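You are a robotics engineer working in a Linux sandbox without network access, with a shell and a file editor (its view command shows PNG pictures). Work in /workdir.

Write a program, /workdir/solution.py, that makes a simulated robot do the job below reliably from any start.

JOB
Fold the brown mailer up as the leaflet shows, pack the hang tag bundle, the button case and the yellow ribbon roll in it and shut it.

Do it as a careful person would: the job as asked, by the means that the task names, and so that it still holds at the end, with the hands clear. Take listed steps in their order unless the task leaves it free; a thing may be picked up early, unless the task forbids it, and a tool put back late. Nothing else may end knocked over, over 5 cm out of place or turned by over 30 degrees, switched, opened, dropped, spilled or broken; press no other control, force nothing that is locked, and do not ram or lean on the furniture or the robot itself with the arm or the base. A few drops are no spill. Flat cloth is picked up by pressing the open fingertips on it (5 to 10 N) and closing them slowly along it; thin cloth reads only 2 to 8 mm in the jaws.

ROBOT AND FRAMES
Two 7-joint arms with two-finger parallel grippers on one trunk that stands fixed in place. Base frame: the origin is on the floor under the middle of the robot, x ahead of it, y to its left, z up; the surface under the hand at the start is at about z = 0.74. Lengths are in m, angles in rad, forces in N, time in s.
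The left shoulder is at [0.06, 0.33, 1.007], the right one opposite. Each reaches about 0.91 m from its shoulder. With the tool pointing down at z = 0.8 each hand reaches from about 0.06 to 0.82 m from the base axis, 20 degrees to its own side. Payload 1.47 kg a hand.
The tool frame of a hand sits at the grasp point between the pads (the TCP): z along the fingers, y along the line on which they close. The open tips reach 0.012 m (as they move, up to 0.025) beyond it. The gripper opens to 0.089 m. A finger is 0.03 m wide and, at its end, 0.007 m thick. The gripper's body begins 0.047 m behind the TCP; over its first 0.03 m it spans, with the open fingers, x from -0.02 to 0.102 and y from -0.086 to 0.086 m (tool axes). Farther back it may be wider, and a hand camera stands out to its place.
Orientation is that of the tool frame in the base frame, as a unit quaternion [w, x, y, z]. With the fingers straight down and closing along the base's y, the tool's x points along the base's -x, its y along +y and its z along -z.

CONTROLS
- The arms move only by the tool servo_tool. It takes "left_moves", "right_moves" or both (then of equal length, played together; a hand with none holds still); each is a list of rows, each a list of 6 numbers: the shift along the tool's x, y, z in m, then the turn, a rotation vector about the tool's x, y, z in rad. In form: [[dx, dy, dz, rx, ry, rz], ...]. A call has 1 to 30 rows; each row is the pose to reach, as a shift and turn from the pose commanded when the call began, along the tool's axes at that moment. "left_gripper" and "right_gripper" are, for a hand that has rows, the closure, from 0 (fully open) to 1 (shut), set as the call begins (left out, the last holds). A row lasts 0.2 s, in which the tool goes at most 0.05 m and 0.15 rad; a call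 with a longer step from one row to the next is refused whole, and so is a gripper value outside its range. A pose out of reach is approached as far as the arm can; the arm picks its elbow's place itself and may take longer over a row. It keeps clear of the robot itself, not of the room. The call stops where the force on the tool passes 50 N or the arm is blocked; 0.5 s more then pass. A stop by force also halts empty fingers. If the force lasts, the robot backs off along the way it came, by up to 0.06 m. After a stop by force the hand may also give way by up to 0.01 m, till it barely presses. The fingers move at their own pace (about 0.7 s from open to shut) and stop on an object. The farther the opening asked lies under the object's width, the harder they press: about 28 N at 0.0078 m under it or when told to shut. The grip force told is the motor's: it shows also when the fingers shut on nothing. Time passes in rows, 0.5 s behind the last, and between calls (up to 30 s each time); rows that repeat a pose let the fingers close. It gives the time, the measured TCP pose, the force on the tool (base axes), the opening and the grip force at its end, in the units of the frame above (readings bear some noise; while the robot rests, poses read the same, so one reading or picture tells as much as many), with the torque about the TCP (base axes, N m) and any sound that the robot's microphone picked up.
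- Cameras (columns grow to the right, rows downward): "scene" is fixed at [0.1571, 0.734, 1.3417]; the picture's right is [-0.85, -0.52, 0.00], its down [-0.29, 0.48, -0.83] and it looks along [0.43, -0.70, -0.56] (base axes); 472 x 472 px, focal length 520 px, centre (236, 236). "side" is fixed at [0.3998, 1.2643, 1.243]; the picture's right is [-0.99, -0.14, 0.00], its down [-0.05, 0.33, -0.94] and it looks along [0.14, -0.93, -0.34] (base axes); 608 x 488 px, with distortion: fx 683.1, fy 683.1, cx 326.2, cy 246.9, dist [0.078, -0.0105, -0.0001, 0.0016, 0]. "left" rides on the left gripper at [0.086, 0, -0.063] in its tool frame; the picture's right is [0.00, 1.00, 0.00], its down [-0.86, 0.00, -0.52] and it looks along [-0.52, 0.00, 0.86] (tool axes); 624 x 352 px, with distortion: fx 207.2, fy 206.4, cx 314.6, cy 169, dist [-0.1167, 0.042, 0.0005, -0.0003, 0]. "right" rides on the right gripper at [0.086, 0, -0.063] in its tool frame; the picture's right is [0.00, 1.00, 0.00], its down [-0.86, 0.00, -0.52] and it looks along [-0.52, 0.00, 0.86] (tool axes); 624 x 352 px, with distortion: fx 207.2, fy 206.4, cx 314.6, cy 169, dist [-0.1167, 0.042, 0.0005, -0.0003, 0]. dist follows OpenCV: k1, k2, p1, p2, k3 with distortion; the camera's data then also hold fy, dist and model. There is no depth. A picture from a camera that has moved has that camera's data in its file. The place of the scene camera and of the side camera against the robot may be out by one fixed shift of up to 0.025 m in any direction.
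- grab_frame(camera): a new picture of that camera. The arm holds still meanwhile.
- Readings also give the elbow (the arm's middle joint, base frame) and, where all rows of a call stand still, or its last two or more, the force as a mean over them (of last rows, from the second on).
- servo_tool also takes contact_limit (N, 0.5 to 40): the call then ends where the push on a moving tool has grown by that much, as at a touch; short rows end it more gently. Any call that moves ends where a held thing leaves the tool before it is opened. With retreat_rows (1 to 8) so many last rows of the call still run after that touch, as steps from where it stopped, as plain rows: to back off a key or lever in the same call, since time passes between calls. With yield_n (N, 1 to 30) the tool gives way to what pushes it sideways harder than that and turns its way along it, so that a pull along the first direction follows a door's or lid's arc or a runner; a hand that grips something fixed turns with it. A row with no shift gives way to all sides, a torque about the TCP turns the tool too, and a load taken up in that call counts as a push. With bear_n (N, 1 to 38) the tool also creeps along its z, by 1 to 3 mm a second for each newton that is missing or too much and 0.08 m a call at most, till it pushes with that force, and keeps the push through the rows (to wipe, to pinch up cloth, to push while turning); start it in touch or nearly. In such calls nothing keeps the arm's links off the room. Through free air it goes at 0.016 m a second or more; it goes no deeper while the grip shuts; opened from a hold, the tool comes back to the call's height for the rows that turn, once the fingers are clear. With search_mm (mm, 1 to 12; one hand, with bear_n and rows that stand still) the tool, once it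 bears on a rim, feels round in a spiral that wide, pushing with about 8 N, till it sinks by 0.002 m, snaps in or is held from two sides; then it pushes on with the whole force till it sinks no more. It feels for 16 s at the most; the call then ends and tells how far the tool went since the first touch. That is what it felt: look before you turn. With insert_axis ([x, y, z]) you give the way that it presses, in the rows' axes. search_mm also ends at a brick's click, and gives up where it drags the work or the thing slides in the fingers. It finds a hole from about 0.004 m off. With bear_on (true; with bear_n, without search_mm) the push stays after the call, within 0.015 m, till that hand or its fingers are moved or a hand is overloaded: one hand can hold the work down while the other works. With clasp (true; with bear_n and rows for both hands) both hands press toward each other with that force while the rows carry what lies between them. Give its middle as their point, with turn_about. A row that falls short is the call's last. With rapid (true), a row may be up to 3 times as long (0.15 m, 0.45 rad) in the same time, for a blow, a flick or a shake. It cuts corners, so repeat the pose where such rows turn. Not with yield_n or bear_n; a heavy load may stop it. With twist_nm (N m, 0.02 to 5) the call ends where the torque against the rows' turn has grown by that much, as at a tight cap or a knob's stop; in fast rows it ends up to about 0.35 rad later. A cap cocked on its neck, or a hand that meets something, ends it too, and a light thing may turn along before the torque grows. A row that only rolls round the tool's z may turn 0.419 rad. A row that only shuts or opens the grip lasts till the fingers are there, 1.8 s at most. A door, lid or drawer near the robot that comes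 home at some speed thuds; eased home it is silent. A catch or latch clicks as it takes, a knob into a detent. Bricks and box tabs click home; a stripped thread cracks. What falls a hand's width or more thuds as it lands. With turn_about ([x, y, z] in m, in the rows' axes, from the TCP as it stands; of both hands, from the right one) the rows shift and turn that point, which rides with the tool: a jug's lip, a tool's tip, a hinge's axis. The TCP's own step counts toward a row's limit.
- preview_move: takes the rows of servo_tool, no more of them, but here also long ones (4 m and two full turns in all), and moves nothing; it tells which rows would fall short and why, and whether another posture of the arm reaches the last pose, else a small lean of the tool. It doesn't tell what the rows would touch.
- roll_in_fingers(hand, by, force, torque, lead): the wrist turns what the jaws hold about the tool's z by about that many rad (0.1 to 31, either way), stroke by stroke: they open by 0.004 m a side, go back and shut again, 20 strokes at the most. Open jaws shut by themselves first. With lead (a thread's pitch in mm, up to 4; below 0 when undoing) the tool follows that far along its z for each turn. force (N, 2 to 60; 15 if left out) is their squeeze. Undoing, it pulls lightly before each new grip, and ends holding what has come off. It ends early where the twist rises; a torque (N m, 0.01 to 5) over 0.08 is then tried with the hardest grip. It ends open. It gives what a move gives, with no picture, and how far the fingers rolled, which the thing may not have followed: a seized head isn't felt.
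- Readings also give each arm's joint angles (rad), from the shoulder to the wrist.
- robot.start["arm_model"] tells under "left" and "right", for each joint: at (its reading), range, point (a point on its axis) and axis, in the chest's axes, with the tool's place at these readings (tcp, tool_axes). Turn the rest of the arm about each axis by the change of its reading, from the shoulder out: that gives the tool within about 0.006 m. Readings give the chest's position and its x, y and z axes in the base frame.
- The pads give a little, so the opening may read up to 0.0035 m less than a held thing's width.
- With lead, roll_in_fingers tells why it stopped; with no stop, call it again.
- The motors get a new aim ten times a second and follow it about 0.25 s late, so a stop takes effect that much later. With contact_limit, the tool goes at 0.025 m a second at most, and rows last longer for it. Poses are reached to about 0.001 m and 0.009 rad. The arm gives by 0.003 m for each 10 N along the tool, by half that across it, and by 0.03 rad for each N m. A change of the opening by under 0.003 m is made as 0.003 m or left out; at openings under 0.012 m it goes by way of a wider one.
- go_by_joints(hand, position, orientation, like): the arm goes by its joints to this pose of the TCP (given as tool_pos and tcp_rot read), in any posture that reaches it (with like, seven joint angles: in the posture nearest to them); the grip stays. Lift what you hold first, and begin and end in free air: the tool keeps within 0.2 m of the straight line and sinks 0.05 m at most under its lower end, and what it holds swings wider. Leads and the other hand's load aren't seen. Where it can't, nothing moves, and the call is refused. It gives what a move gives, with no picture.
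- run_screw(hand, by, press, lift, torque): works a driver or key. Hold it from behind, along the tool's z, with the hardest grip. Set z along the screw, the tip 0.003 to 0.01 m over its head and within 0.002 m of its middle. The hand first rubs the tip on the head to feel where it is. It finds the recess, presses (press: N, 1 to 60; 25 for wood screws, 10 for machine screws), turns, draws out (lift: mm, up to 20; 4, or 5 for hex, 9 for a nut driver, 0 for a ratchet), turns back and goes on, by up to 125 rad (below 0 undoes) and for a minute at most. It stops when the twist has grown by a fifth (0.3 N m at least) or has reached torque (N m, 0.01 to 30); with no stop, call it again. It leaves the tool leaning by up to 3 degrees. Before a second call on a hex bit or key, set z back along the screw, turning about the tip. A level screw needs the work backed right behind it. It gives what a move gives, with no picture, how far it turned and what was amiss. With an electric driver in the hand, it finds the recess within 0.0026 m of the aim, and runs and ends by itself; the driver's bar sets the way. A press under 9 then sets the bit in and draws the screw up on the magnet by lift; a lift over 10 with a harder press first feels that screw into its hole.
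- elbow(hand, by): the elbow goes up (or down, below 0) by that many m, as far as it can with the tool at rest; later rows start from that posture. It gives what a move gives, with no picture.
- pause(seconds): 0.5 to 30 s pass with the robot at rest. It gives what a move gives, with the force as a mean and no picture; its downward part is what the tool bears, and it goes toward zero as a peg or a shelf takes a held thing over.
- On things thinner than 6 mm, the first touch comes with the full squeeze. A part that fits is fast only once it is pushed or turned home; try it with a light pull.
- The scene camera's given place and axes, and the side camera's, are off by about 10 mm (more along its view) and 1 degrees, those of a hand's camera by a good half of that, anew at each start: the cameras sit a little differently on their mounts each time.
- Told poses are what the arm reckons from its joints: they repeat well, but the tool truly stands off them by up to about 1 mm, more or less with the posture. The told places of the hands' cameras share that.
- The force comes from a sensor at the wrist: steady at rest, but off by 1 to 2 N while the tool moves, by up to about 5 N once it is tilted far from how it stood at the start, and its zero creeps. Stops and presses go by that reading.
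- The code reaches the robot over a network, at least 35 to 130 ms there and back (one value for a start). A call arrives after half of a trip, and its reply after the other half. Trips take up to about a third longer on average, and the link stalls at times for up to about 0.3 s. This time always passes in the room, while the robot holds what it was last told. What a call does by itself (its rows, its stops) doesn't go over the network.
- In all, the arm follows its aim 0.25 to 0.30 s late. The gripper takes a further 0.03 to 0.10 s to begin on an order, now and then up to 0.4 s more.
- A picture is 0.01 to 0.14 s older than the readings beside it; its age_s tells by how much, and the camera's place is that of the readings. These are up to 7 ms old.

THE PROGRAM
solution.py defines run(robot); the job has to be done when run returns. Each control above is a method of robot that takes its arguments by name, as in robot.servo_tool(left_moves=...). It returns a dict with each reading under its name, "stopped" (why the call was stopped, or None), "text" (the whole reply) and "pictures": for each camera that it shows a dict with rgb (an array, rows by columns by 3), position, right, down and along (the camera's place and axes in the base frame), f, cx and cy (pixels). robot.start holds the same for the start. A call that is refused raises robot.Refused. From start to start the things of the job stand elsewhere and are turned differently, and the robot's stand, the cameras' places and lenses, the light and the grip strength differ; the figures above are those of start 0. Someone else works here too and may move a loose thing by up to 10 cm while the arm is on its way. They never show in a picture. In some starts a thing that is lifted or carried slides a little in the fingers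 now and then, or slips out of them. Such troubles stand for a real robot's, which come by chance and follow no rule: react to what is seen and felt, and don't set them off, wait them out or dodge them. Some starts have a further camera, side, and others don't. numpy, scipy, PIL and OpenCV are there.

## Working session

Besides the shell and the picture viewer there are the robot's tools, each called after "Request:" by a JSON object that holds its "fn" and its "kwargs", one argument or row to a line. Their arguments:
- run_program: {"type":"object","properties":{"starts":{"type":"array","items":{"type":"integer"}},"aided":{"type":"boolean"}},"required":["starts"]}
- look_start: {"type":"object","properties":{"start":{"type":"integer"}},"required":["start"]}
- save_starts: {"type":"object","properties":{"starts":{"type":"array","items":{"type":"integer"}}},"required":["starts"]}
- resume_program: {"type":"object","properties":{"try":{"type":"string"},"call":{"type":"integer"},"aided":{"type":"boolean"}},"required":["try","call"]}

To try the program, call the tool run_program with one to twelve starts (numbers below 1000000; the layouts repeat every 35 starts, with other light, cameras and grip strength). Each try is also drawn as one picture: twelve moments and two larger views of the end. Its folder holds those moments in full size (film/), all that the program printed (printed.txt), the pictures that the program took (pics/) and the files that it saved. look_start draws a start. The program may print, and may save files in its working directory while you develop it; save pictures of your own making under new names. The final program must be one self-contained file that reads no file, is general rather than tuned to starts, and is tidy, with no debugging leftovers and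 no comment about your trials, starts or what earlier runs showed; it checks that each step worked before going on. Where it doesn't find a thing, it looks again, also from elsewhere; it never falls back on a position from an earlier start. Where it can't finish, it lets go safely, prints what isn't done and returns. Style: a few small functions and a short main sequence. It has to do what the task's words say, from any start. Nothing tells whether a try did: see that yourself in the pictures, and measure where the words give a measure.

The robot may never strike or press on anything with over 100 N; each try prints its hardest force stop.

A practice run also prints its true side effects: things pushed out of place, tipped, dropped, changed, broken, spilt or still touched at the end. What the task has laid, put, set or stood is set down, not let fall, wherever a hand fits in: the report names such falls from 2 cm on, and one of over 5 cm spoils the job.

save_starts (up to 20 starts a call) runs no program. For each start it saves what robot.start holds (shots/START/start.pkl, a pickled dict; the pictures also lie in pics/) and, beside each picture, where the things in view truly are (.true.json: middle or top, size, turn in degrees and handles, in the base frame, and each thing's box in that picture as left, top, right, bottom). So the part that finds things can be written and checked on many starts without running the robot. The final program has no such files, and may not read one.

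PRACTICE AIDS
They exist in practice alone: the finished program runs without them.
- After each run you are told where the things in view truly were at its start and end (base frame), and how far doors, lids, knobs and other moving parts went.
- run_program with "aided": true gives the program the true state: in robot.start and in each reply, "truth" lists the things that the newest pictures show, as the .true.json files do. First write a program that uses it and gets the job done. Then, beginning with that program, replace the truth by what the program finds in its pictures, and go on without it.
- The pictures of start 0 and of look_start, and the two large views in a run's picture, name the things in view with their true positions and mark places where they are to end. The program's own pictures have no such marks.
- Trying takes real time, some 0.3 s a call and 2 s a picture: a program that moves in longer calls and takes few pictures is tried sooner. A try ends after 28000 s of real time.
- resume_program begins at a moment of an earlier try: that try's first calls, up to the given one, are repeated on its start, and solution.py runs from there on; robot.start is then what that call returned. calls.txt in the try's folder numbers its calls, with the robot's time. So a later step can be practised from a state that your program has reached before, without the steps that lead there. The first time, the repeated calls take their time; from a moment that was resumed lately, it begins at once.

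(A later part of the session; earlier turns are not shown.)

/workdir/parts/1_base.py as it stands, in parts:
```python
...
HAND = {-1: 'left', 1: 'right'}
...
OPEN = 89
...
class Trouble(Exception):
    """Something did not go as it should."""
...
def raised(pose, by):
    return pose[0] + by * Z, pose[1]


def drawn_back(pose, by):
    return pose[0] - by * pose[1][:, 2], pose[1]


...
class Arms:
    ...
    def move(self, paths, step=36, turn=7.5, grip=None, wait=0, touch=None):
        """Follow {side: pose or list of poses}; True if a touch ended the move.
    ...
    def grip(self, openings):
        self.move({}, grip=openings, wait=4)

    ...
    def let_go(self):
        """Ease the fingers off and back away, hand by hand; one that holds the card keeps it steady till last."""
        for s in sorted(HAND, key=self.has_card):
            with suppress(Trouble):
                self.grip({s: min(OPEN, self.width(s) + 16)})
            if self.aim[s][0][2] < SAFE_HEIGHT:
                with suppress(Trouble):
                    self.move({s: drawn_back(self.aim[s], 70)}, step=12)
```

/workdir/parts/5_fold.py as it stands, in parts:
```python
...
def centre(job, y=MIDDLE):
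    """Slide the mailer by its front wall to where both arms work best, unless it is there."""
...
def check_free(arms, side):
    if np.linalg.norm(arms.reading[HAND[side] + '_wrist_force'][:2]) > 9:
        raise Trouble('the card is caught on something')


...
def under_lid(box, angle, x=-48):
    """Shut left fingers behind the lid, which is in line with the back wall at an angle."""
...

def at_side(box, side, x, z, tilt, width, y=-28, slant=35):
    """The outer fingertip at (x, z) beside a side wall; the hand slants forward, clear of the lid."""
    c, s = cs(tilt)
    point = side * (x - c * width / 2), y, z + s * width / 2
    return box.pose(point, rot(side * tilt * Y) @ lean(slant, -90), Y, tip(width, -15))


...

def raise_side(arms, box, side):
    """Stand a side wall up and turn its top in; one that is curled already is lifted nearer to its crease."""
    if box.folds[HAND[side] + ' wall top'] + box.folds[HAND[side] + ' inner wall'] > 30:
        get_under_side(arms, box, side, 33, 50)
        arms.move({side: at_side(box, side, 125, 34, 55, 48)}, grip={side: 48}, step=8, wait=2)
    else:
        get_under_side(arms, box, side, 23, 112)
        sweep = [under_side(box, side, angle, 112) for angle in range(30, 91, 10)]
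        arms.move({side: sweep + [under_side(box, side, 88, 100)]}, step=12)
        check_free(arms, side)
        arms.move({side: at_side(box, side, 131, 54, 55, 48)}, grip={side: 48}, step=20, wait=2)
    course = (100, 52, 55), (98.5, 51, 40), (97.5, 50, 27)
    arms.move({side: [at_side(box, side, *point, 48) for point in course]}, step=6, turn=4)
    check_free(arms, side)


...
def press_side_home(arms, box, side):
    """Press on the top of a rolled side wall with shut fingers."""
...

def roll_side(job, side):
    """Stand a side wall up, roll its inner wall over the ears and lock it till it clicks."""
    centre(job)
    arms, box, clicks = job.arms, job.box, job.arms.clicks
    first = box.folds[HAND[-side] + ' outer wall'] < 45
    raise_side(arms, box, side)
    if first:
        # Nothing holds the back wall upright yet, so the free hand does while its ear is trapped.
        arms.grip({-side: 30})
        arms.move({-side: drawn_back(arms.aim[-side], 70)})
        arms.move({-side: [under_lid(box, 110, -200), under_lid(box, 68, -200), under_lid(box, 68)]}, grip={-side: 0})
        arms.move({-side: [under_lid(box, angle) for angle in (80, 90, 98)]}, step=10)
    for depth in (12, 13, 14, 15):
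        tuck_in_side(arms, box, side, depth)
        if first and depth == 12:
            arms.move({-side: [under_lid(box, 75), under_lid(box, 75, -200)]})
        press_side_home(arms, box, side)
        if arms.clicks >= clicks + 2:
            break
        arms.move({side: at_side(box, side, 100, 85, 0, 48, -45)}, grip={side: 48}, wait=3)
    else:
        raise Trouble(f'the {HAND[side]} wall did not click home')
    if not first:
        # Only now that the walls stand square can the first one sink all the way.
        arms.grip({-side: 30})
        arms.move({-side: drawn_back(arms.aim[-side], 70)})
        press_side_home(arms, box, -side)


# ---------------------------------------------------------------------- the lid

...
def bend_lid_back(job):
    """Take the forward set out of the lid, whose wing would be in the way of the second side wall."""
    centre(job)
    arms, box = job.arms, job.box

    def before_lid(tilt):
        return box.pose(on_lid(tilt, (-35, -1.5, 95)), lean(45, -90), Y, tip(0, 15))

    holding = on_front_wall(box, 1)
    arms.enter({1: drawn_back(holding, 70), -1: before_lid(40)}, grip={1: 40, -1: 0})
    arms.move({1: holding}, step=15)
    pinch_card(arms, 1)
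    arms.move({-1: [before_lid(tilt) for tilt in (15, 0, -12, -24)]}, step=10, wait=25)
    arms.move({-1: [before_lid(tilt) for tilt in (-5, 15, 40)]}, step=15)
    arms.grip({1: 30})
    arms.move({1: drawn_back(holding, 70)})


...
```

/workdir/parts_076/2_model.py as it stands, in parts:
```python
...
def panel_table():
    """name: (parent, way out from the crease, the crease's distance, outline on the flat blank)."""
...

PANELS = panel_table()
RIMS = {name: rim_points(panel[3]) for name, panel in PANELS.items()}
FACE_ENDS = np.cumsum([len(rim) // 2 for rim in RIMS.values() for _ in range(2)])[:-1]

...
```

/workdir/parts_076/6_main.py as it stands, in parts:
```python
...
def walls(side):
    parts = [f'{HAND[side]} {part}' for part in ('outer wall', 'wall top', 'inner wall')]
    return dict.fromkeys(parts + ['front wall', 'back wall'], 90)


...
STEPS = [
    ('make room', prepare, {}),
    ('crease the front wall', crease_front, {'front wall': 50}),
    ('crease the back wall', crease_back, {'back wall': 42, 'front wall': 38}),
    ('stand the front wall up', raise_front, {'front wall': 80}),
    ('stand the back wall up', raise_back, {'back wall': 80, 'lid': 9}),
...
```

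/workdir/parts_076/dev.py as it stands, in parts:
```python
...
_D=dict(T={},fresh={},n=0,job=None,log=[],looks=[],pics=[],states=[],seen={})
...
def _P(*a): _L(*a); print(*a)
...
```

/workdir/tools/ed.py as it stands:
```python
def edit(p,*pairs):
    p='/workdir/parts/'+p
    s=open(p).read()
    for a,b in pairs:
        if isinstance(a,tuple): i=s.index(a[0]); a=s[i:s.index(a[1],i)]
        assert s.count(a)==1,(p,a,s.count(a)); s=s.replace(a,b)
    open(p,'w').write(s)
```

```bash
cd /workdir/tools; python3 - <<'EOF'
from ed import edit
old=open('/workdir/parts/5_fold.py').read()
a=old.index('def roll_side(job, side):'); b=old.index('# ---------------------------------------------------------------------- the lid')
new='''def roll_side(job, side):
    """Stand a side wall up, roll its inner wall over the ears and lock it till it clicks."""
    centre(job)
    arms, box, clicks = job.arms, job.box, job.arms.clicks
    # Till the first wall has trapped its ear, nothing holds the back wall upright; the free hand does, if it can.
    propping = not is_curled(box, side) and not is_curled(box, -side)
    raise_side(arms, box, side)
    if propping:
        release_front_wall(arms, -side)
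        arms.move({-side: [under_lid(box, 110, -200), under_lid(box, 68, -200), under_lid(box, 68)]}, grip={-side: 0})
        arms.move({-side: [under_lid(box, angle) for angle in (80, 90, 98)]}, step=10)
    for depth in (12, 13, 14, 15):
        tuck_in_side(arms, box, side, depth)
        if propping and depth == 12:
            arms.move({-side: [under_lid(box, 75), under_lid(box, 75, -200)]})
        press_side_home(arms, box, side)
        if arms.clicks >= clicks + 2:
            break
        arms.move({side: at_side(box, side, 100, 85, 0, 48, -45)}, grip={side: 48}, wait=3)
    else:
        raise Trouble(f'the {HAND[side]} wall did not click home')
    if not propping:
        release_front_wall(arms, -side)
    if is_curled(box, -side):
        # Only now that the walls stand square can the first one sink all the way.
        press_side_home(arms, box, -side)


'''
edit('5_fold.py',(old[a:b],new),
("""def raise_side(arms, box, side):
""","""def is_curled(box, side):
    return sum(box.folds[f'{HAND[side]} {part}'] for part in SIDE_PARTS) > 72


def raise_side(arms, box, side):
"""),
("    if box.folds[HAND[side] + ' wall top'] + box.folds[HAND[side] + ' inner wall'] > 30:","    if is_curled(box, side):"),
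("""def at_side(box, side, x, z""","""def release_front_wall(arms, side):
    arms.grip({side: 30})
    arms.move({side: drawn_back(arms.aim[side], 70)})


def at_side(box, side, x, z"""),
("""    arms.grip({1: 30})
    arms.move({1: drawn_back(holding, 70)})
""","""    release_front_wall(arms, 1)
"""))
edit('2_model.py',("PANELS = panel_table()\n","PANELS = panel_table()\nSIDE_PARTS = 'outer wall', 'wall top', 'inner wall'\n"))
edit('6_main.py',("for part in ('outer wall', 'wall top', 'inner wall')]","for part in SIDE_PARTS]"))
edit('1_base.py',("                self.grip({s: min(OPEN, self.width(s) + 16)})","                self.grip({s: np.clip(self.width(s) + 16, 66 * (self.width(s) > 9), OPEN)})"))
EOF
cat > x_inj2.py <<'EOF'

_tuck=tuck_in_side; _done=set()
def _pick(salt,options):
    import random
    return random.Random(int(1e4*_D['job'].arms.robot.start['left_tool_pos'][0])+int(_D['job'].edge)*7+salt).choice(options)
def _straddle(arms,box,side): arms.move({side: [at_side(box, side, 96.5, 47, 0, 48), at_side(box, side, 96, 25, 0, 48, -22, 28)]}, step=5, turn=4)
def _close(arms,box,side,depth):
    check_free(arms, side)
    for width, z in ((38, 19), (30, 14), (24, 12), (17, 12), (12, 18)):
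        arms.move({side: at_side(box, side, 95.5, z, 0, width, -22, 28)}, grip={side: width}, step=10, wait=2)
        if arms.width(side) > width + 12: raise Trouble('jammed')
    arms.grip({side: 6})
    if arms.width(side) < 7: raise Trouble('not in fingers')
    arms.move({side: raised(arms.aim[side], -depth)}, step=3, wait=2)
    arms.grip({side: 24})
def tuck_in_side(arms, box, side, depth):
    if side in _done: return _tuck(arms, box, side, depth)
    _done.add(side); k=_pick(side+5,(0,1,3,4,6))
    if k>0: _straddle(arms,box,side)
    for width, z in ((38, 19), (30, 14), (24, 12), (17, 12), (12, 18))[:max(0,k-1)]:
        arms.move({side: at_side(box, side, 95.5, z, 0, width, -22, 28)}, grip={side: width}, step=10, wait=2)
    raise Trouble(f'TEST side {side} stage {k}')
_roll=roll_side; _nr=[0]
def _roll2(job):
    side=1; _nr[0]+=1
    if _nr[0]==1 or (_pick(99,(0,1))+_nr[0])%2==0:
        _P('  option 1'); return _roll(job,1)
    _P('  option 2')
    centre(job); arms, box, clicks = job.arms, job.box, job.arms.clicks
    raise_side(arms, box, side); _straddle(arms,box,side); check_free(arms,side)
    release_front_wall(arms, -side)
    arms.move({-side: [under_lid(box, 110, -200), under_lid(box, 68, -200), under_lid(box, 68)]}, grip={-side: 0})
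    arms.move({-side: [under_lid(box, angle) for angle in (80, 90, 98)]}, step=10)
    _close(arms,box,side,12)
    arms.move({-side: [under_lid(box, 75), under_lid(box, 75, -200)]})
    press_side_home(arms, box, side)
    if arms.clicks < clicks + 2: raise Trouble('no click')
STEPS[7]=(STEPS[7][0],_roll2,STEPS[7][2])
EOF
python3 mk.py extra=x_inj2.py tries=3 last=7
```

```text
(no output)
```

Request:
{"fn": "run_program", "kwargs": {
  "starts": [2100,2137,2174,2248,2285,2322],
  "aided": true
}}

```text
start 2100: the program ran to its end; ended at 716 s after 299 calls; force stops 0; side effects: none; picture: runs/082_start2100/film.png
truly, at the start (base frame, m): brown mailer middle [0.51, 0.151, 0.741], turned -113.0 degrees; hang tag bundle middle [0.571, -0.22, 0.748], turned 61.0 degrees; brown mailer inside top [0.514, 0.15, 0.743], turned -113.0 degrees; button case middle [0.631, 0.47, 0.748], turned 97.0 degrees; yellow ribbon roll middle [0.761, -0.196, 0.748], turned -1.0 degrees; brown mailer right inner wall middle [0.433, -0.027, 0.741], turned to 0.0 degrees (shut 90.0, open 0.0); brown mailer right wall top middle [0.447, 0.005, 0.741], turned to 0.0 degrees (shut 90.0, open 0.0); brown mailer front wall middle [0.427, 0.187, 0.741], turned to 0.0 degrees (shut 90.0, open 0.0); brown mailer right outer wall middle [0.46, 0.037, 0.741], turned to -0.0 degrees (shut 90.0, open 0.0); brown mailer right back ear middle [0.546, 0.01, 0.741], turned to 0.0 degrees (shut 90.0, open 0.0); brown mailer left front ear middle [0.474, 0.293, 0.741], turned to -0.0 degrees (shut 90.0, open 0.0); brown mailer right front ear middle [0.382, 0.08, 0.741], turned to -0.0 degrees (shut 90.0, open 0.0); brown mailer right lid wing middle [0.634, -0.016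, 0.741], turned to 0.0 degrees (shut 90.0, open 0.0); brown mailer left outer wall middle [0.559, 0.266, 0.741], turned to -0.0 degrees (shut 90.0, open 0.0); brown mailer left wall top middle [0.573, 0.298, 0.741], turned to 0.0 degrees (shut 90.0, open 0.0); brown mailer back wall middle [0.593, 0.116, 0.741], turned to -0.0 degrees (shut 90.0, open 0.0)
truly, at the end (base frame, m): brown mailer middle [0.415, 0.005, 0.741], turned -86.0 degrees; hang tag bundle middle [0.508, -0.384, 0.748], turned 60.0 degrees; brown mailer inside top [0.419, 0.006, 0.743], turned -86.0 degrees; button case middle [0.631, 0.47, 0.748], turned 97.0 degrees; yellow ribbon roll middle [0.634, -0.391, 0.748], turned -11.0 degrees; brown mailer tuck flap middle [0.507, 0.012, 0.944], turned to 1.2 degrees (shut 90.0, open 0.0); brown mailer left lid wing middle [0.49, 0.116, 0.86], turned to 0.2 degrees (shut 90.0, open 0.0); brown mailer right lid wing middle [0.505, -0.094, 0.86], turned to 0.1 degrees (shut 90.0, open 0.0); brown mailer lid middle [0.497, 0.011, 0.859], turned to 7.9 degrees (shut 90.0, open 0.0); brown mailer right inner wall middle [0.423, -0.096, 0.807], turned to 64.4 degrees (shut 90.0, open 0.0); brown mailer right wall top middle [0.425, -0.126, 0.794], turned to 47.3 degrees (shut 90.0, open 0.0); brown mailer left back ear middle [0.45, 0.1, 0.777], turned to 85.4 degrees (shut 90.0, open 0.0); brown mailer right back ear middle [0.464, -0.084, 0.777], turned to 83.9 degrees (shut 90.0, open 0.0); brown mailer right front ear middle [0.385, -0.088, 0.775], turned to 88.1 degrees (shut 90.0, open 0.0); brown mailer left front ear middle [0.372, 0.094, 0.775], turned to 86.5 degrees (shut 90.0, open 0.0); brown mailer right outer wall middle [0.424, -0.107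, 0.766], turned to 51.7 degrees (shut 90.0, open 0.0)
truly, parts that move: brown mailer right inner wall turns from 90 (shut) to 0 (open) degrees: 0 at the start, 0 to 120.9 on the way, 64.4 at the end; brown mailer right wall top turns from 90 (shut) to 0 (open) degrees: 0 at the start, -0.6 to 91.2 on the way, 47.3 at the end; brown mailer front wall turns from 90 (shut) to 0 (open) degrees: 0 at the start, 0 to 138 on the way, 81.9 at the end; brown mailer right outer wall turns from 90 (shut) to 0 (open) degrees: -0 at the start, -0 to 90.4 on the way, 51.7 at the end; brown mailer right back ear turns from 90 (shut) to 0 (open) degrees: 0 at the start, -3.6 to 146.6 on the way, 83.9 at the end; brown mailer left front ear turns from 90 (shut) to 0 (open) degrees: -0 at the start, -6.6 to 147.9 on the way, 86.5 at the end; brown mailer right front ear turns from 90 (shut) to 0 (open) degrees: -0 at the start, -6.6 to 151.1 on the way, 88.1 at the end; brown mailer right lid wing turns from 90 (shut) to 0 (open) degrees: 0 at the start, 0 to 0.1 on the way, 0.1 at the end
  option 1
  #204 TROUBLE TEST side 1 stage 1
  option 1
  #235 TROUBLE the jaws are jammed on the right wall
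  option 2
  #285 TROUBLE no click
Gave up: no click. Not done: roll the right wall in; bend the lid back; roll the left wall in; pack the things; fold the tuck flap; fold the wings in; shut the lid.

start 2137: the program ran to its end; ended at 550 s after 231 calls; force stops 0; side effects: none; picture: runs/082_start2137/film.png
truly, at the start (base frame, m): brown mailer middle [0.513, 0.078, 0.741], turned -83.0 degrees; hang tag bundle middle [0.548, -0.255, 0.748], turned -27.0 degrees; brown mailer inside top [0.517, 0.079, 0.743], turned -83.0 degrees; button case middle [0.53, 0.43, 0.748], turned -118.0 degrees; yellow ribbon roll middle [0.661, -0.155, 0.748], turned -120.0 degrees; brown mailer left inner wall middle [0.488, 0.271, 0.741], turned to 0.0 degrees (shut 90.0, open 0.0); brown mailer left wall top middle [0.492, 0.237, 0.741], turned to 0.0 degrees (shut 90.0, open 0.0); brown mailer left back ear middle [0.586, 0.205, 0.741], turned to 0.0 degrees (shut 90.0, open 0.0); brown mailer left outer wall middle [0.497, 0.202, 0.741], turned to -0.0 degrees (shut 90.0, open 0.0); brown mailer right inner wall middle [0.538, -0.114, 0.741], turned to 0.0 degrees (shut 90.0, open 0.0); brown mailer right front ear middle [0.439, -0.048, 0.741], turned to -0.0 degrees (shut 90.0, open 0.0); brown mailer right wall top middle [0.533, -0.08, 0.741], turned to 0.0 degrees (shut 90.0, open 0.0); brown mailer left lid wing middle [0.678, 0.206, 0.741], turned to 0.0 degrees (shut 90.0, open 0.0); brown mailer right outer wall middle [0.529, -0.046, 0.741], turned to -0.0 degrees (shut 90.0, open 0.0); brown mailer left front ear middle [0.409, 0.182, 0.741], turned to -0.0 degrees (shut 90.0, open 0.0); brown mailer right back ear middle [0.616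, -0.025, 0.741], turned to 0.0 degrees (shut 90.0, open 0.0)
truly, at the end (base frame, m): brown mailer middle [0.425, -0.035, 0.799], turned -69.0 degrees; hang tag bundle middle [0.512, -0.394, 0.748], turned -27.0 degrees; brown mailer inside top [0.427, -0.034, 0.795], turned -69.0 degrees; button case middle [0.53, 0.43, 0.748], turned -118.0 degrees; yellow ribbon roll middle [0.635, -0.39, 0.748], turned -120.0 degrees; brown mailer front wall middle [0.439, -0.03, 0.869], turned to 79.1 degrees (shut 90.0, open 0.0); brown mailer right front ear middle [0.48, -0.112, 0.845], turned to 85.9 degrees (shut 90.0, open 0.0); brown mailer right inner wall middle [0.53, -0.11, 0.816], turned to 37.2 degrees (shut 90.0, open 0.0); brown mailer left front ear middle [0.416, 0.057, 0.845], turned to 91.5 degrees (shut 90.0, open 0.0); brown mailer right wall top middle [0.519, -0.141, 0.811], turned to 53.7 degrees (shut 90.0, open 0.0); brown mailer right outer wall middle [0.487, -0.133, 0.805], turned to 51.0 degrees (shut 90.0, open 0.0); brown mailer right back ear middle [0.498, -0.106, 0.768], turned to 86.6 degrees (shut 90.0, open 0.0); brown mailer left wall top middle [0.368, 0.114, 0.799], turned to 0.6 degrees (shut 90.0, open 0.0); brown mailer left outer wall middle [0.38, 0.082, 0.799], turned to -1.0 degrees (shut 90.0, open 0.0); brown mailer left inner wall middle [0.356, 0.146, 0.799], turned to 0.6 degrees (shut 90.0, open 0.0); brown mailer left back ear middle [0.433, 0.066, 0.768], turned to 85.9 degrees (shut 90.0, open 0.0)
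truly, parts that move: brown mailer left inner wall turns from 90 (shut) to 0 (open) degrees: 0 at the start, 0 to 1.2 on the way, 0.6 at the end; brown mailer left wall top turns from 90 (shut) to 0 (open) degrees: 0 at the start, -0.4 to 1.4 on the way, 0.6 at the end; brown mailer left back ear turns from 90 (shut) to 0 (open) degrees: 0 at the start, -1.2 to 147.1 on the way, 85.9 at the end; brown mailer left outer wall turns from 90 (shut) to 0 (open) degrees: -0 at the start, -1 to 4.9 on the way, -1 at the end; brown mailer right inner wall turns from 90 (shut) to 0 (open) degrees: 0 at the start, 0 to 68.1 on the way, 37.2 at the end; brown mailer right front ear turns from 90 (shut) to 0 (open) degrees: -0 at the start, -4.7 to 146.4 on the way, 85.9 at the end; brown mailer right wall top turns from 90 (shut) to 0 (open) degrees: 0 at the start, -0.5 to 94.7 on the way, 53.7 at the end; brown mailer left lid wing turns from 90 (shut) to 0 (open) degrees: 0 at the start, -0.2 to 1.2 on the way, 1.2 at the end
  option 1
  #208 TROUBLE TEST side 1 stage 4
  #228 TROUBLE the mailer does not look as it should
  LOOK FAILED the mailer does not look as it should
Gave up: the mailer does not look as it should. Not done: roll the right wall in; bend the lid back; roll the left wall in; pack the things; fold the tuck flap; fold the wings in; shut the lid.

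start 2174: the program ran to its end; ended at 585 s after 258 calls; force stops 0; side effects: none; picture: runs/082_start2174/film.png
truly, at the start (base frame, m): brown mailer middle [0.474, 0.161, 0.741], turned -133.0 degrees; hang tag bundle middle [0.558, -0.152, 0.748], turned 52.0 degrees; brown mailer inside top [0.477, 0.158, 0.743], turned -133.0 degrees; button case middle [0.545, 0.435, 0.748], turned 47.0 degrees; yellow ribbon roll middle [0.555, -0.26, 0.748], turned -37.0 degrees; brown mailer front wall middle [0.408, 0.222, 0.741], turned to 0.0 degrees (shut 90.0, open 0.0); brown mailer right lid wing middle [0.533, -0.04, 0.741], turned to 0.0 degrees (shut 90.0, open 0.0); brown mailer left front ear middle [0.489, 0.306, 0.741], turned to -0.0 degrees (shut 90.0, open 0.0); brown mailer right back ear middle [0.459, 0.015, 0.741], turned to 0.0 degrees (shut 90.0, open 0.0); brown mailer right front ear middle [0.329, 0.137, 0.741], turned to -0.0 degrees (shut 90.0, open 0.0); brown mailer right inner wall middle [0.341, 0.019, 0.741], turned to 0.0 degrees (shut 90.0, open 0.0); brown mailer right wall top middle [0.365, 0.044, 0.741], turned to 0.0 degrees (shut 90.0, open 0.0); brown mailer left outer wall middle [0.56, 0.252, 0.741], turned to -0.0 degrees (shut 90.0, open 0.0); brown mailer right outer wall middle [0.388, 0.07, 0.741], turned to -0.0 degrees (shut 90.0, open 0.0); brown mailer left wall top middle [0.584, 0.277, 0.741], turned to 0.0 degrees (shut 90.0, open 0.0); brown mailer lid middle [0.605, 0.038, 0.741], turned to -0.0 degrees (shut 90.0, open 0.0)
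truly, at the end (base frame, m): brown mailer middle [0.507, 0.027, 0.741], turned -88.0 degrees; hang tag bundle middle [0.631, -0.383, 0.748], turned 51.0 degrees; brown mailer inside top [0.511, 0.027, 0.743], turned -88.0 degrees; button case middle [0.545, 0.435, 0.748], turned 47.0 degrees; yellow ribbon roll middle [0.495, -0.387, 0.748], turned -36.0 degrees; brown mailer tuck flap middle [0.558, 0.029, 0.947], turned to -0.3 degrees (shut 90.0, open 0.0); brown mailer left lid wing middle [0.559, 0.134, 0.862], turned to 0.2 degrees (shut 90.0, open 0.0); brown mailer right lid wing middle [0.568, -0.076, 0.862], turned to -0.2 degrees (shut 90.0, open 0.0); brown mailer lid middle [0.564, 0.029, 0.862], turned to 6.4 degrees (shut 90.0, open 0.0); brown mailer right wall top middle [0.51, -0.063, 0.804], turned to 93.2 degrees (shut 90.0, open 0.0); brown mailer right outer wall middle [0.51, -0.067, 0.773], turned to 89.6 degrees (shut 90.0, open 0.0); brown mailer right inner wall middle [0.51, -0.06, 0.773], turned to 86.2 degrees (shut 90.0, open 0.0); brown mailer left back ear middle [0.537, 0.12, 0.773], turned to 85.3 degrees (shut 90.0, open 0.0); brown mailer right front ear middle [0.478, -0.065, 0.772], turned to 89.5 degrees (shut 90.0, open 0.0); brown mailer right back ear middle [0.544, -0.062, 0.773], turned to 89.5 degrees (shut 90.0, open 0.0); brown mailer left front ear middle [0.47, 0.117, 0.772], turned to 85.4 degrees (shut 90.0, open 0.0)
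truly, parts that move: brown mailer front wall turns from 90 (shut) to 0 (open) degrees: 0 at the start, 0 to 138.7 on the way, 89.8 at the end; brown mailer right lid wing turns from 90 (shut) to 0 (open) degrees: 0 at the start, -0.2 to 0.1 on the way, -0.2 at the end; brown mailer left front ear turns from 90 (shut) to 0 (open) degrees: -0 at the start, -8 to 145.7 on the way, 85.4 at the end; brown mailer right back ear turns from 90 (shut) to 0 (open) degrees: 0 at the start, -3.6 to 147.8 on the way, 89.5 at the end; brown mailer right front ear turns from 90 (shut) to 0 (open) degrees: -0 at the start, -8 to 150 on the way, 89.5 at the end; brown mailer right inner wall turns from 90 (shut) to 0 (open) degrees: 0 at the start, 0 to 103.6 on the way, 86.2 at the end; brown mailer right wall top turns from 90 (shut) to 0 (open) degrees: 0 at the start, -0.6 to 94.5 on the way, 93.2 at the end; brown mailer left outer wall turns from 90 (shut) to 0 (open) degrees: -0 at the start, -0.1 to 4.8 on the way, 0.6 at the end
  option 1
  #212 TROUBLE TEST side 1 stage 6
  option 1
The mailer is folded, packed and shut.

start 2248: the program ran to its end; ended at 756 s after 319 calls; force stops 0; side effects: none; picture: runs/082_start2248/film.png
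truly, at the start (base frame, m): brown mailer middle [0.445, 0.094, 0.741], turned -72.0 degrees; hang tag bundle middle [0.573, -0.177, 0.748], turned 56.0 degrees; brown mailer inside top [0.449, 0.095, 0.743], turned -72.0 degrees; button case middle [0.484, 0.356, 0.748], turned 85.0 degrees; yellow ribbon roll middle [0.41, -0.174, 0.748], turned -130.0 degrees; brown mailer left back ear middle [0.494, 0.232, 0.741], turned to 0.0 degrees (shut 90.0, open 0.0); brown mailer left outer wall middle [0.406, 0.213, 0.741], turned to -0.0 degrees (shut 90.0, open 0.0); brown mailer left wall top middle [0.396, 0.246, 0.741], turned to 0.0 degrees (shut 90.0, open 0.0); brown mailer left lid wing middle [0.584, 0.25, 0.741], turned to 0.0 degrees (shut 90.0, open 0.0); brown mailer back wall middle [0.531, 0.122, 0.741], turned to -0.0 degrees (shut 90.0, open 0.0); brown mailer left inner wall middle [0.385, 0.278, 0.741], turned to 0.0 degrees (shut 90.0, open 0.0); brown mailer lid middle [0.616, 0.149, 0.741], turned to -0.0 degrees (shut 90.0, open 0.0); brown mailer left front ear middle [0.324, 0.177, 0.741], turned to -0.0 degrees (shut 90.0, open 0.0); brown mailer right front ear middle [0.397, -0.044, 0.741], turned to -0.0 degrees (shut 90.0, open 0.0); brown mailer front wall middle [0.359, 0.066, 0.741], turned to 0.0 degrees (shut 90.0, open 0.0); brown mailer tuck flap middle [0.697, 0.176, 0.741], turned to -0.0 degrees (shut 90.0, open 0.0)
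truly, at the end (base frame, m): brown mailer middle [0.421, 0.011, 0.741], turned -88.0 degrees; hang tag bundle middle [0.5, -0.382, 0.748], turned 57.0 degrees; brown mailer inside top [0.425, 0.011, 0.743], turned -88.0 degrees; button case middle [0.497, 0.446, 0.748], turned 85.0 degrees; yellow ribbon roll middle [0.635, -0.387, 0.748], turned -130.0 degrees; brown mailer tuck flap middle [0.516, 0.014, 0.944], turned to 1.1 degrees (shut 90.0, open 0.0); brown mailer left lid wing middle [0.502, 0.119, 0.86], turned to 0.3 degrees (shut 90.0, open 0.0); brown mailer right lid wing middle [0.508, -0.092, 0.86], turned to 0.0 degrees (shut 90.0, open 0.0); brown mailer lid middle [0.505, 0.014, 0.859], turned to 7.4 degrees (shut 90.0, open 0.0); brown mailer right inner wall middle [0.424, -0.09, 0.807], turned to 63.3 degrees (shut 90.0, open 0.0); brown mailer right wall top middle [0.425, -0.12, 0.795], turned to 48.1 degrees (shut 90.0, open 0.0); brown mailer left back ear middle [0.46, 0.104, 0.778], turned to 86.9 degrees (shut 90.0, open 0.0); brown mailer right back ear middle [0.466, -0.081, 0.778], turned to 83.4 degrees (shut 90.0, open 0.0); brown mailer right front ear middle [0.387, -0.082, 0.775], turned to 85.8 degrees (shut 90.0, open 0.0); brown mailer left front ear middle [0.381, 0.101, 0.775], turned to 88.5 degrees (shut 90.0, open 0.0); brown mailer right outer wall middle [0.425, -0.102, 0.766], turned to 51.8 degrees (shut 90.0, open 0.0)
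truly, parts that move: brown mailer left back ear turns from 90 (shut) to 0 (open) degrees: 0 at the start, -1.2 to 149.1 on the way, 86.9 at the end; brown mailer left outer wall turns from 90 (shut) to 0 (open) degrees: -0 at the start, -0.3 to 4.9 on the way, 0.2 at the end; brown mailer left wall top turns from 90 (shut) to 0 (open) degrees: 0 at the start, -0.5 to 1.5 on the way, 1.1 at the end; brown mailer left lid wing turns from 90 (shut) to 0 (open) degrees: 0 at the start, 0 to 0.4 on the way, 0.3 at the end; brown mailer back wall turns from 90 (shut) to 0 (open) degrees: -0 at the start, -0.8 to 91.4 on the way, 74.6 at the end; brown mailer left inner wall turns from 90 (shut) to 0 (open) degrees: 0 at the start, 0 to 1.2 on the way, 1.2 at the end; brown mailer lid turns from 90 (shut) to 0 (open) degrees: -0 at the start, -0 to 20.6 on the way, 7.4 at the end; brown mailer left front ear turns from 90 (shut) to 0 (open) degrees: -0 at the start, -5.3 to 151.5 on the way, 88.5 at the end
  option 1
  #228 TROUBLE TEST side 1 stage 3
  option 1
  #266 TROUBLE the jaws are jammed on the right wall
  option 2
  #305 TROUBLE no click
Gave up: no click. Not done: roll the right wall in; bend the lid back; roll the left wall in; pack the things; fold the tuck flap; fold the wings in; shut the lid.

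start 2285: the program ran to its end; ended at 778 s after 331 calls; force stops 0; side effects: none; picture: runs/082_start2285/film.png
truly, at the start (base frame, m): brown mailer middle [0.486, 0.106, 0.741], turned -145.0 degrees; hang tag bundle middle [0.392, -0.208, 0.748], turned 58.0 degrees; brown mailer inside top [0.488, 0.103, 0.743], turned -145.0 degrees; button case middle [0.629, 0.381, 0.748], turned 16.0 degrees; yellow ribbon roll middle [0.579, -0.248, 0.748], turned -105.0 degrees; brown mailer right lid wing middle [0.504, -0.102, 0.741], turned to 0.0 degrees (shut 90.0, open 0.0); brown mailer tuck flap middle [0.639, -0.11, 0.741], turned to -0.0 degrees (shut 90.0, open 0.0); brown mailer lid middle [0.589, -0.04, 0.741], turned to -0.0 degrees (shut 90.0, open 0.0); brown mailer right back ear middle [0.442, -0.034, 0.741], turned to 0.0 degrees (shut 90.0, open 0.0); brown mailer back wall middle [0.538, 0.032, 0.741], turned to -0.0 degrees (shut 90.0, open 0.0); brown mailer front wall middle [0.434, 0.18, 0.741], turned to 0.0 degrees (shut 90.0, open 0.0); brown mailer left front ear middle [0.529, 0.246, 0.741], turned to -0.0 degrees (shut 90.0, open 0.0); brown mailer right outer wall middle [0.384, 0.034, 0.741], turned to -0.0 degrees (shut 90.0, open 0.0); brown mailer right wall top middle [0.355, 0.014, 0.741], turned to 0.0 degrees (shut 90.0, open 0.0); brown mailer right front ear middle [0.34, 0.112, 0.741], turned to -0.0 degrees (shut 90.0, open 0.0); brown mailer left lid wing middle [0.676, 0.02, 0.741], turned to 0.0 degrees (shut 90.0, open 0.0)
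truly, at the end (base frame, m): brown mailer middle [0.41, 0.029, 0.796], turned -115.0 degrees; hang tag bundle middle [0.63, -0.383, 0.748], turned 57.0 degrees; brown mailer inside top [0.412, 0.028, 0.793], turned -115.0 degrees; button case middle [0.492, 0.439, 0.748], turned 17.0 degrees; yellow ribbon roll middle [0.494, -0.388, 0.748], turned -104.0 degrees; brown mailer left front ear middle [0.461, 0.102, 0.845], turned to 95.5 degrees (shut 90.0, open 0.0); brown mailer front wall middle [0.412, 0.028, 0.868], turned to 79.8 degrees (shut 90.0, open 0.0); brown mailer right front ear middle [0.386, -0.062, 0.845], turned to 83.8 degrees (shut 90.0, open 0.0); brown mailer right inner wall middle [0.422, -0.091, 0.822], turned to 69.2 degrees (shut 90.0, open 0.0); brown mailer right wall top middle [0.398, -0.111, 0.817], turned to 38.0 degrees (shut 90.0, open 0.0); brown mailer left wall top middle [0.477, 0.174, 0.797], turned to 0.9 degrees (shut 90.0, open 0.0); brown mailer left inner wall middle [0.493, 0.205, 0.797], turned to 1.1 degrees (shut 90.0, open 0.0); brown mailer left outer wall middle [0.462, 0.143, 0.796], turned to 0.8 degrees (shut 90.0, open 0.0); brown mailer right outer wall middle [0.383, -0.083, 0.806], turned to 51.4 degrees (shut 90.0, open 0.0); brown mailer left back ear middle [0.496, 0.089, 0.768], turned to 88.1 degrees (shut 90.0, open 0.0); brown mailer right back ear middle [0.419, -0.078, 0.768], turned to 82.9 degrees (shut 90.0, open 0.0)
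truly, parts that move: brown mailer right lid wing turns from 90 (shut) to 0 (open) degrees: 0 at the start, 0 to 0 on the way, 0 at the end; brown mailer tuck flap turns from 90 (shut) to 0 (open) degrees: -0 at the start, -0 to 1.9 on the way, 1.1 at the end; brown mailer lid turns from 90 (shut) to 0 (open) degrees: -0 at the start, -0 to 21.1 on the way, 6.8 at the end; brown mailer right back ear turns from 90 (shut) to 0 (open) degrees: 0 at the start, -3.7 to 144.7 on the way, 82.9 at the end; brown mailer back wall turns from 90 (shut) to 0 (open) degrees: -0 at the start, -0.8 to 91.5 on the way, 66.7 at the end; brown mailer front wall turns from 90 (shut) to 0 (open) degrees: 0 at the start, 0 to 137.9 on the way, 79.8 at the end; brown mailer left front ear turns from 90 (shut) to 0 (open) degrees: -0 at the start, -6.2 to 163.7 on the way, 95.5 at the end; brown mailer right outer wall turns from 90 (shut) to 0 (open) degrees: -0 at the start, -0 to 90.4 on the way, 51.4 at the end
  #12 TROUBLE the button case is not where it was
  option 1
  #226 TROUBLE TEST side 1 stage 1
  option 1
  #267 TROUBLE the jaws are jammed on the right wall
  option 2
  #308 TROUBLE no click
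  #328 TROUBLE the mailer does not look as it should
  LOOK FAILED the mailer does not look as it should
Gave up: the mailer does not look as it should. Not done: roll the right wall in; bend the lid back; roll the left wall in; pack the things; fold the tuck flap; fold the wings in; shut the lid.

start 2322: the program ran to its end; ended at 571 s after 242 calls; force stops 0; side effects: none; picture: runs/082_start2322/film.png
truly, at the start (base frame, m): brown mailer middle [0.466, -0.038, 0.741], turned -8.0 degrees; hang tag bundle middle [0.463, -0.349, 0.748], turned 164.0 degrees; brown mailer inside top [0.467, -0.034, 0.743], turned -8.0 degrees; button case middle [0.449, 0.399, 0.748], turned 137.0 degrees; yellow ribbon roll middle [0.599, -0.257, 0.748], turned 157.0 degrees; brown mailer right front ear middle [0.569, -0.142, 0.741], turned to -0.0 degrees (shut 90.0, open 0.0); brown mailer front wall middle [0.454, -0.127, 0.741], turned to 0.0 degrees (shut 90.0, open 0.0); brown mailer left lid wing middle [0.386, 0.155, 0.741], turned to 0.0 degrees (shut 90.0, open 0.0); brown mailer lid middle [0.49, 0.14, 0.741], turned to -0.0 degrees (shut 90.0, open 0.0); brown mailer right wall top middle [0.624, -0.06, 0.741], turned to 0.0 degrees (shut 90.0, open 0.0); brown mailer tuck flap middle [0.502, 0.224, 0.741], turned to -0.0 degrees (shut 90.0, open 0.0); brown mailer right outer wall middle [0.59, -0.055, 0.741], turned to -0.0 degrees (shut 90.0, open 0.0); brown mailer right inner wall middle [0.658, -0.064, 0.741], turned to 0.0 degrees (shut 90.0, open 0.0); brown mailer left back ear middle [0.363, 0.066, 0.741], turned to 0.0 degrees (shut 90.0, open 0.0); brown mailer back wall middle [0.478, 0.052, 0.741], turned to -0.0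 degrees (shut 90.0, open 0.0); brown mailer right lid wing middle [0.595, 0.126, 0.741], turned to 0.0 degrees (shut 90.0, open 0.0)
truly, at the end (base frame, m): brown mailer middle [0.397, -0.007, 0.799], turned -65.0 degrees; hang tag bundle middle [0.502, -0.389, 0.748], turned 165.0 degrees; brown mailer inside top [0.4, -0.006, 0.795], turned -65.0 degrees; button case middle [0.501, 0.445, 0.748], turned 137.0 degrees; yellow ribbon roll middle [0.374, -0.39, 0.748], turned 157.0 degrees; brown mailer right front ear middle [0.458, -0.081, 0.845], turned to 84.3 degrees (shut 90.0, open 0.0); brown mailer front wall middle [0.409, -0.002, 0.869], turned to 79.9 degrees (shut 90.0, open 0.0); brown mailer right inner wall middle [0.509, -0.074, 0.818], turned to 35.9 degrees (shut 90.0, open 0.0); brown mailer right wall top middle [0.499, -0.106, 0.812], turned to 53.8 degrees (shut 90.0, open 0.0); brown mailer left front ear middle [0.379, 0.085, 0.845], turned to 88.0 degrees (shut 90.0, open 0.0); brown mailer right outer wall middle [0.467, -0.1, 0.805], turned to 50.6 degrees (shut 90.0, open 0.0); brown mailer right back ear middle [0.478, -0.071, 0.768], turned to 85.8 degrees (shut 90.0, open 0.0); brown mailer left outer wall middle [0.344, 0.106, 0.799], turned to -0.0 degrees (shut 90.0, open 0.0); brown mailer left wall top middle [0.329, 0.137, 0.799], turned to 1.1 degrees (shut 90.0, open 0.0); brown mailer left lid wing middle [0.475, 0.146, 0.748], turned to 1.1 degrees (shut 90.0, open 0.0); brown mailer left inner wall middle [0.316, 0.169, 0.799], turned to 1.2 degrees (shut 90.0, open 0.0)
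truly, parts that move: brown mailer right front ear turns from 90 (shut) to 0 (open) degrees: -0 at the start, -4.9 to 143.8 on the way, 84.3 at the end; brown mailer front wall turns from 90 (shut) to 0 (open) degrees: 0 at the start, 0 to 137.2 on the way, 79.9 at the end; brown mailer left lid wing turns from 90 (shut) to 0 (open) degrees: 0 at the start, 0 to 1.1 on the way, 1.1 at the end; brown mailer lid turns from 90 (shut) to 0 (open) degrees: -0 at the start, -0 to 21 on the way, 6.6 at the end; brown mailer right wall top turns from 90 (shut) to 0 (open) degrees: 0 at the start, -0.7 to 94.2 on the way, 53.8 at the end; brown mailer tuck flap turns from 90 (shut) to 0 (open) degrees: -0 at the start, -0 to 2 on the way, 1.1 at the end; brown mailer right outer wall turns from 90 (shut) to 0 (open) degrees: -0 at the start, -0 to 90.4 on the way, 50.6 at the end; brown mailer right inner wall turns from 90 (shut) to 0 (open) degrees: 0 at the start, 0 to 66.6 on the way, 35.9 at the end
  option 1
  #222 TROUBLE TEST side 1 stage 3
  #239 TROUBLE the mailer does not look as it should
  LOOK FAILED the mailer does not look as it should
Gave up: the mailer does not look as it should. Not done: roll the right wall in; bend the lid back; roll the left wall in; pack the things; fold the tuck flap; fold the wings in; shut the lid.
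```

```bash
cd /workdir; echo 2100; awk '/TEST side 1/{p=1} p' runs/082_start2100/log.txt | grep -vE "swing|centre|pinch_card|get_under_side:10(6[0-9]|7[0-1])|under_lid" | cut -c1-160 | sed -n '5,42p'; for s in 2137; do echo "=== $s"; grep -A6 "TEST side 1" runs/082_start$s/log.txt | grep -vE "swing" | cut -c1-175; done; echo 2174;  awk '/TEST side 1/{p=1} p' runs/082_start2174/log.txt | grep -E "raise_side|tuck_in|look" | cut -c1-160 | head -8
```

```text
2100
#208 let_go:268 r[ 72 -43  97]F[ 0.1  0.1 -0.3]w66 m[ -2 -11]y-2t0 B80 eRB86 eRF88 Ri26 Ro52 Rt52
  look (495,28,-91) o0.95 err[0.2 0.6]0.2 Ri-67/26 Rt-47/52 eLB90/86 Ro105/52
  option 1
#224 get_under_side:1073 l[-55 -59  61]F[ 0.5 -1.3 -0.7]w3 r[209 -16  26]F[ 0.2 -0.3  0.2]w0 m[ 2 -1]y-0t12 B76 eLB86 Lo4 eRF88 Ri26 Ro51 Rt52
#225 get_under_side:1074 l[-52 -59  33]F[ 1.  -1.3 -0.4]w3 r[207 -16  45]F[ 0.6 -0.1 -0.1]w0 m[ 0 -1]y-0t0 B75 F90 eLB86 eRB86 eRF88 Ri26 Ro51 Rt52
#226 raise_side:1091 l[-51 -59  34]F[ 0.5 -1.4 -0.9]w3 r[106 -16 101]F[ 0.7 -0.3  0.2]w0 m[0 0]y-0t0 F90 eLB86 eRB86 eRF88 Ri26 Ro51 Rt54
#227 raise_side:1093 l[-52 -59  33]F[-0.2 -1.4 -1.6]w3 r[124 -16  79]F[ 1.5 -0.2  1.7]w47 m[ 0 -1]y-0t0 F90 eLB86 eRB86 eRF88 Ri34 Ro27 Rt78
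#228 raise_side:1095 l[-52 -60  33]F[-1.4 -1.4 -2.1]w3 r[ 80 -15  70]F[2.1 1.9 4.4]w50 m[ 0 -1]y-0t0 F90 eLB86 eRB132 eRF88 Ri29 Ro66 Rt82
#229 release_front_wall:1045 l[-51 -59  33]F[ 0.5 -1.1 -1.2]w30 r[ 80 -15  70]F[1.6 1.2 4.2]w50 m[ 0 -1]y-0t0 F88 eLB86 eRB132 eRF88 Ri29 Ro66 Rt82
#230 release_front_wall:1046 l[-81 -59  97]F[ 0.3 -0.9 -0.6]w30 r[ 80 -15  70]F[1.6 1.  4. ]w50 m[ 0 -1]y-0t0 F86 eLB86 eRB130 eRF88 Ri29 Ro66 Rt82
#232 roll_side:1135 l[-47 156 176]F[ 1.  -1.3 -0.9]w0 r[ 80 -15  70]F[1.2 0.  3.4]w50 m[ 0 -1]y-0t0 F86 eRB128 eRF86 Ri29 Ro65 Rt82
#233 roll_side:1136 l[-48  47 200]F[ 0.4 -1.1 -0.6]w0 r[ 80 -15  70]F[ 1.  -0.3  3.4]w50 m[ 0 -2]y-0t0 B91 F86 eRF86 Ri30 Ro65 Rt81
#234 tuck_in_side:1101 l[-49  47 200]F[ 0.3 -0.9 -0.4]w0 r[67 -8 41]F[-4.   2.2 13.2]w57 m[25 -7]y3t0 B90 F92 lid7 eRF117 Ri68 Ro83 Rt50
#235 tuck_in_side:1104 l[-49  47 200]F[ 0.7 -1.1 -0.4]w0 r[69 -8 41]F[-6.8  2.6 19.6]w57 m[27 -8]y3t0 B90 F92 lid7 eRF116 Ri69 Ro83 Rt49
  #235 TROUBLE the jaws are jammed on the right wall
#236 let_go:265 l[-48  47 200]F[ 0.6 -1.1 -0.6]w16 r[70 -9 40]F[-5.9  2.  19.9]w57 m[27 -8]y3t0 B90 F92 eRF113 Ri69 Ro83 Rt50
#237 let_go:268 l[-92  66 250]F[ 1.5 -1.7 -1.4]w16 r[71 -9 40]F[-5.9  2.3 20.2]w56 m[28 -8]y3t0 F92 eRF111 Ri70 Ro83 Rt50
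#238 let_go:265 r[ 70 -12  46]F[-1.1 -0.4  2. ]w73 m[52 -6]y1t0 eLB86 eRF88 Ri66 Ro83 Rt54
#239 let_go:268 r[ 77 -45  93]F[-0.   0.2 -0.2]w71 m[ 66 -17]y1t0 eLB86 eRB86 eRF88 Ri39 Ro51 Rt52
  look (477,-38,-90) o0.96 err[-0.3  0.1]-0.3 Ri85/39 Rt62/52 Ro49/51 B79/80 eLB90/86
  option 2
  look (499,24,-90) o0.96 err[-0.6 -0.7]-0.3 Ri85/39 Rt61/52 eLB90/86
#263 get_under_side:1073 l[-56 -59  61]F[ 0.5 -1.1 -1.1]w3 r[149 -16  27]F[ 0.3 -0.1  0.1]w0 m[ 0 -2]y0t12 F81 eLB86 Lo5 eRB86 eRF88 Ri39 Rt52
#264 get_under_side:1074 l[-52 -59  34]F[ 0.1 -1.3 -1. ]w3 r[146 -15  29]F[ 0.5 -0.4  0. ]w0 m[-1  0]y-0t0 F90 eLB86 eRB86 eRF88 Ri39 Rt52
#265 raise_side:1087 l[-52 -59  34]F[-0.1 -1.3 -0.6]w3 r[118 -15  58]F[ 1.  -0.5  0.5]w47 m[-1  0]y-0t0 F90 eLB86 eRB86 eRF88 Ri39 Ro68 Rt52
#266 raise_side:1095 l[-52 -59  34]F[-0.5 -1.  -0.6]w3 r[ 80 -15  69]F[ 1.1  0.1 -0.3]w48 m[-1  0]y-0t0 F89 eLB86 Ri39 Ro84 Rt55
#267 _straddle:1483 l[-52 -59  34]F[ 1.   0.6 -3.7]w3 r[70 -9 36]F[-1.3 -1.3  7.2]w48 m[-1  0]y0t0 F90 eLB86 Ri96 Ro89 Rt40
#268 release_front_wall:1045 l[-51 -59  34]F[ 0.7 -1.  -1.3]w30 r[70 -9 35]F[-0.9 -0.4  4.4]w48 m[-1  0]y0t0 eLB86 Ri97 Ro89 Rt39
#269 release_front_wall:1046 l[-81 -58  97]F[ 0.3 -1.5 -0.9]w30 r[71 -9 34]F[-1.2 -0.   3.1]w48 m[-1  0]y0t0 eLB86 Ri97 Ro89 Rt40
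#271 _roll2:1509 l[-47 157 175]F[ 0.7 -1.4 -1. ]w0 r[72 -8 32]F[-0.1 -0.   0.5]w48 m[0 0]y0t0 Ri93 Ro88 Rt46
#272 _roll2:1510 l[-47  48 200]F[ 1.1 -0.4 -0.2]w0 r[71 -9 33]F[-0.1 -0.8  1.2]w48 m[-3 -6]y5t4 lid20 Ri93 Ro88 Rt48
#273 _close:1487 l[-48  49 200]F[ 1.  -0.2 -1. ]w0 r[74 -7 30]F[-1.3 -0.3  6.2]w40 m[-4 -6]y5t5 B77 lid18 Ri103 Ro89 Rt46
#274 _close:1487 l[-48  49 200]F[ 1.3 -0.1 -1.1]w0 r[77 -8 27]F[-2.7  0.6  8.5]w35 m[-3 -6]y5t4 B78 lid19 Ri108 Ro89 Rt45
#275 _close:1487 l[-48  49 200]F[ 1.3 -0.2 -1. ]w0 r[80 -8 24]F[-2.3 -0.   6.7]w30 m[-2 -7]y4t3 B79 lid18 Ri112 Ro89 Rt47
#276 _close:1487 l[-48  49 200]F[ 1.5 -0.4 -0.3]w0 r[85 -9 21]F[-1.2 -0.7  3.6]w24 m[ 0 -8]y4t3 B80 lid18 Ri114 Ro90 Rt52
#277 _close:1487 l[-48  48 200]F[ 0.1 -0.3 -0.8]w0 r[90 -9 25]F[ 1.1 -0.9 -0.3]w19 m[ 4 -7]y4t3 B80 lid17 Ri115 Ro90 Rt54
#278 _close:1489 l[-47  48 200]F[ 0.9 -0.6 -0.2]w0 r[89 -8 25]F[-0.1 -0.8 -0.2]w10 m[ 0 -1]y0t6 B81 lid16 Ri121 Ro90 Rt58
#279 _close:1491 l[-48  48 200]F[ 0.8  0.  -1. ]w0 r[89 -6 18]F[-0.1  1.2  7.2]w10 m[-2 -1]y1t2 B82 lid20 Ri118 Ro90
=== 2137
  #208 TROUBLE TEST side 1 stage 4
#209 let_go:265 l[-48  47 199]F[-2.   0.7 -0.6]w16 r[82 -9 21]F[-3.   0.6  4. ]w26 m[-1  0]y2t0 B91 F85 Ri68 Ro89 Rt94
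#210 let_go:268 r[82 -9 21]F[-2.5  0.3  4.1]w26 m[-1  0]y2t0 B85 F85 Ri68 Ro89 Rt94
#211 let_go:265 r[ 83 -11  24]F[-1.8  1.1  1.5]w65 m[3 0]y3t0 B85 F85 eRB89 Ri56 Ro88 Rt86
#212 let_go:268 r[ 84 -45  85]F[-1.2  0.3  0.2]w66 m[ 22 -34]y1t11 B84 F84 eRB88 Ri49 Ro81 Rt68
2174
  look (507,28,-88) o0.95 err[0.9 1.2]0.4 Rt24/77 Ri19/102 Ro92/90
#234 raise_side:1087 l[-52 -59  34]F[-0.2  0.2 -1.1]w3 r[119 -15  59]F[-0.8  2.5  0. ]w48 m[1 0]y0t0 F90 eLB85 Ri101 Rt78
#235 raise_side:1095 l[-52 -59  34]F[-0.2  0.6 -0.8]w3 r[ 80 -15  69]F[-0.7  1.3  0.2]w48 m[1 0]y0t0 F90 eLB85 Ri101 Rt78
#236 tuck_in_side:1101 l[-52 -59  34]F[-0.3  0.5 -0.5]w3 r[72 -8 32]F[-0.2  0.4  0.1]w48 m[1 0]y0t0 B84 F90 eLB85 Ri99 Ro90 Rt80
#237 tuck_in_side:1104 l[-52 -59  33]F[-1.3  0.3 -1.6]w3 r[77 -8 27]F[0.3 1.1 0.7]w38 m[1 0]y0t0 B88 F90 eLB85 Ri99 Ro90 Rt80
#238 tuck_in_side:1104 l[-52 -59  33]F[-1.6  0.2 -1.6]w3 r[81 -9 21]F[0.3 1.1 0.6]w30 m[1 0]y0t0 B88 F90 eLB85 Ri98 Ro90 Rt81
#239 tuck_in_side:1104 l[-52 -59  34]F[-1.2  0.5 -1.8]w3 r[84 -9 20]F[0.1 0.7 0.7]w24 m[1 0]y0t0 B88 F90 eLB85 Ri98 Ro90 Rt81
#240 tuck_in_side:1104 l[-52 -59  34]F[-0.1  0.8 -2. ]w3 r[88 -9 20]F[-0.3  0.1  0. ]w17 m[1 0]y0t0 B88 F90 eLB85 Ri98 Ro90 Rt81
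```

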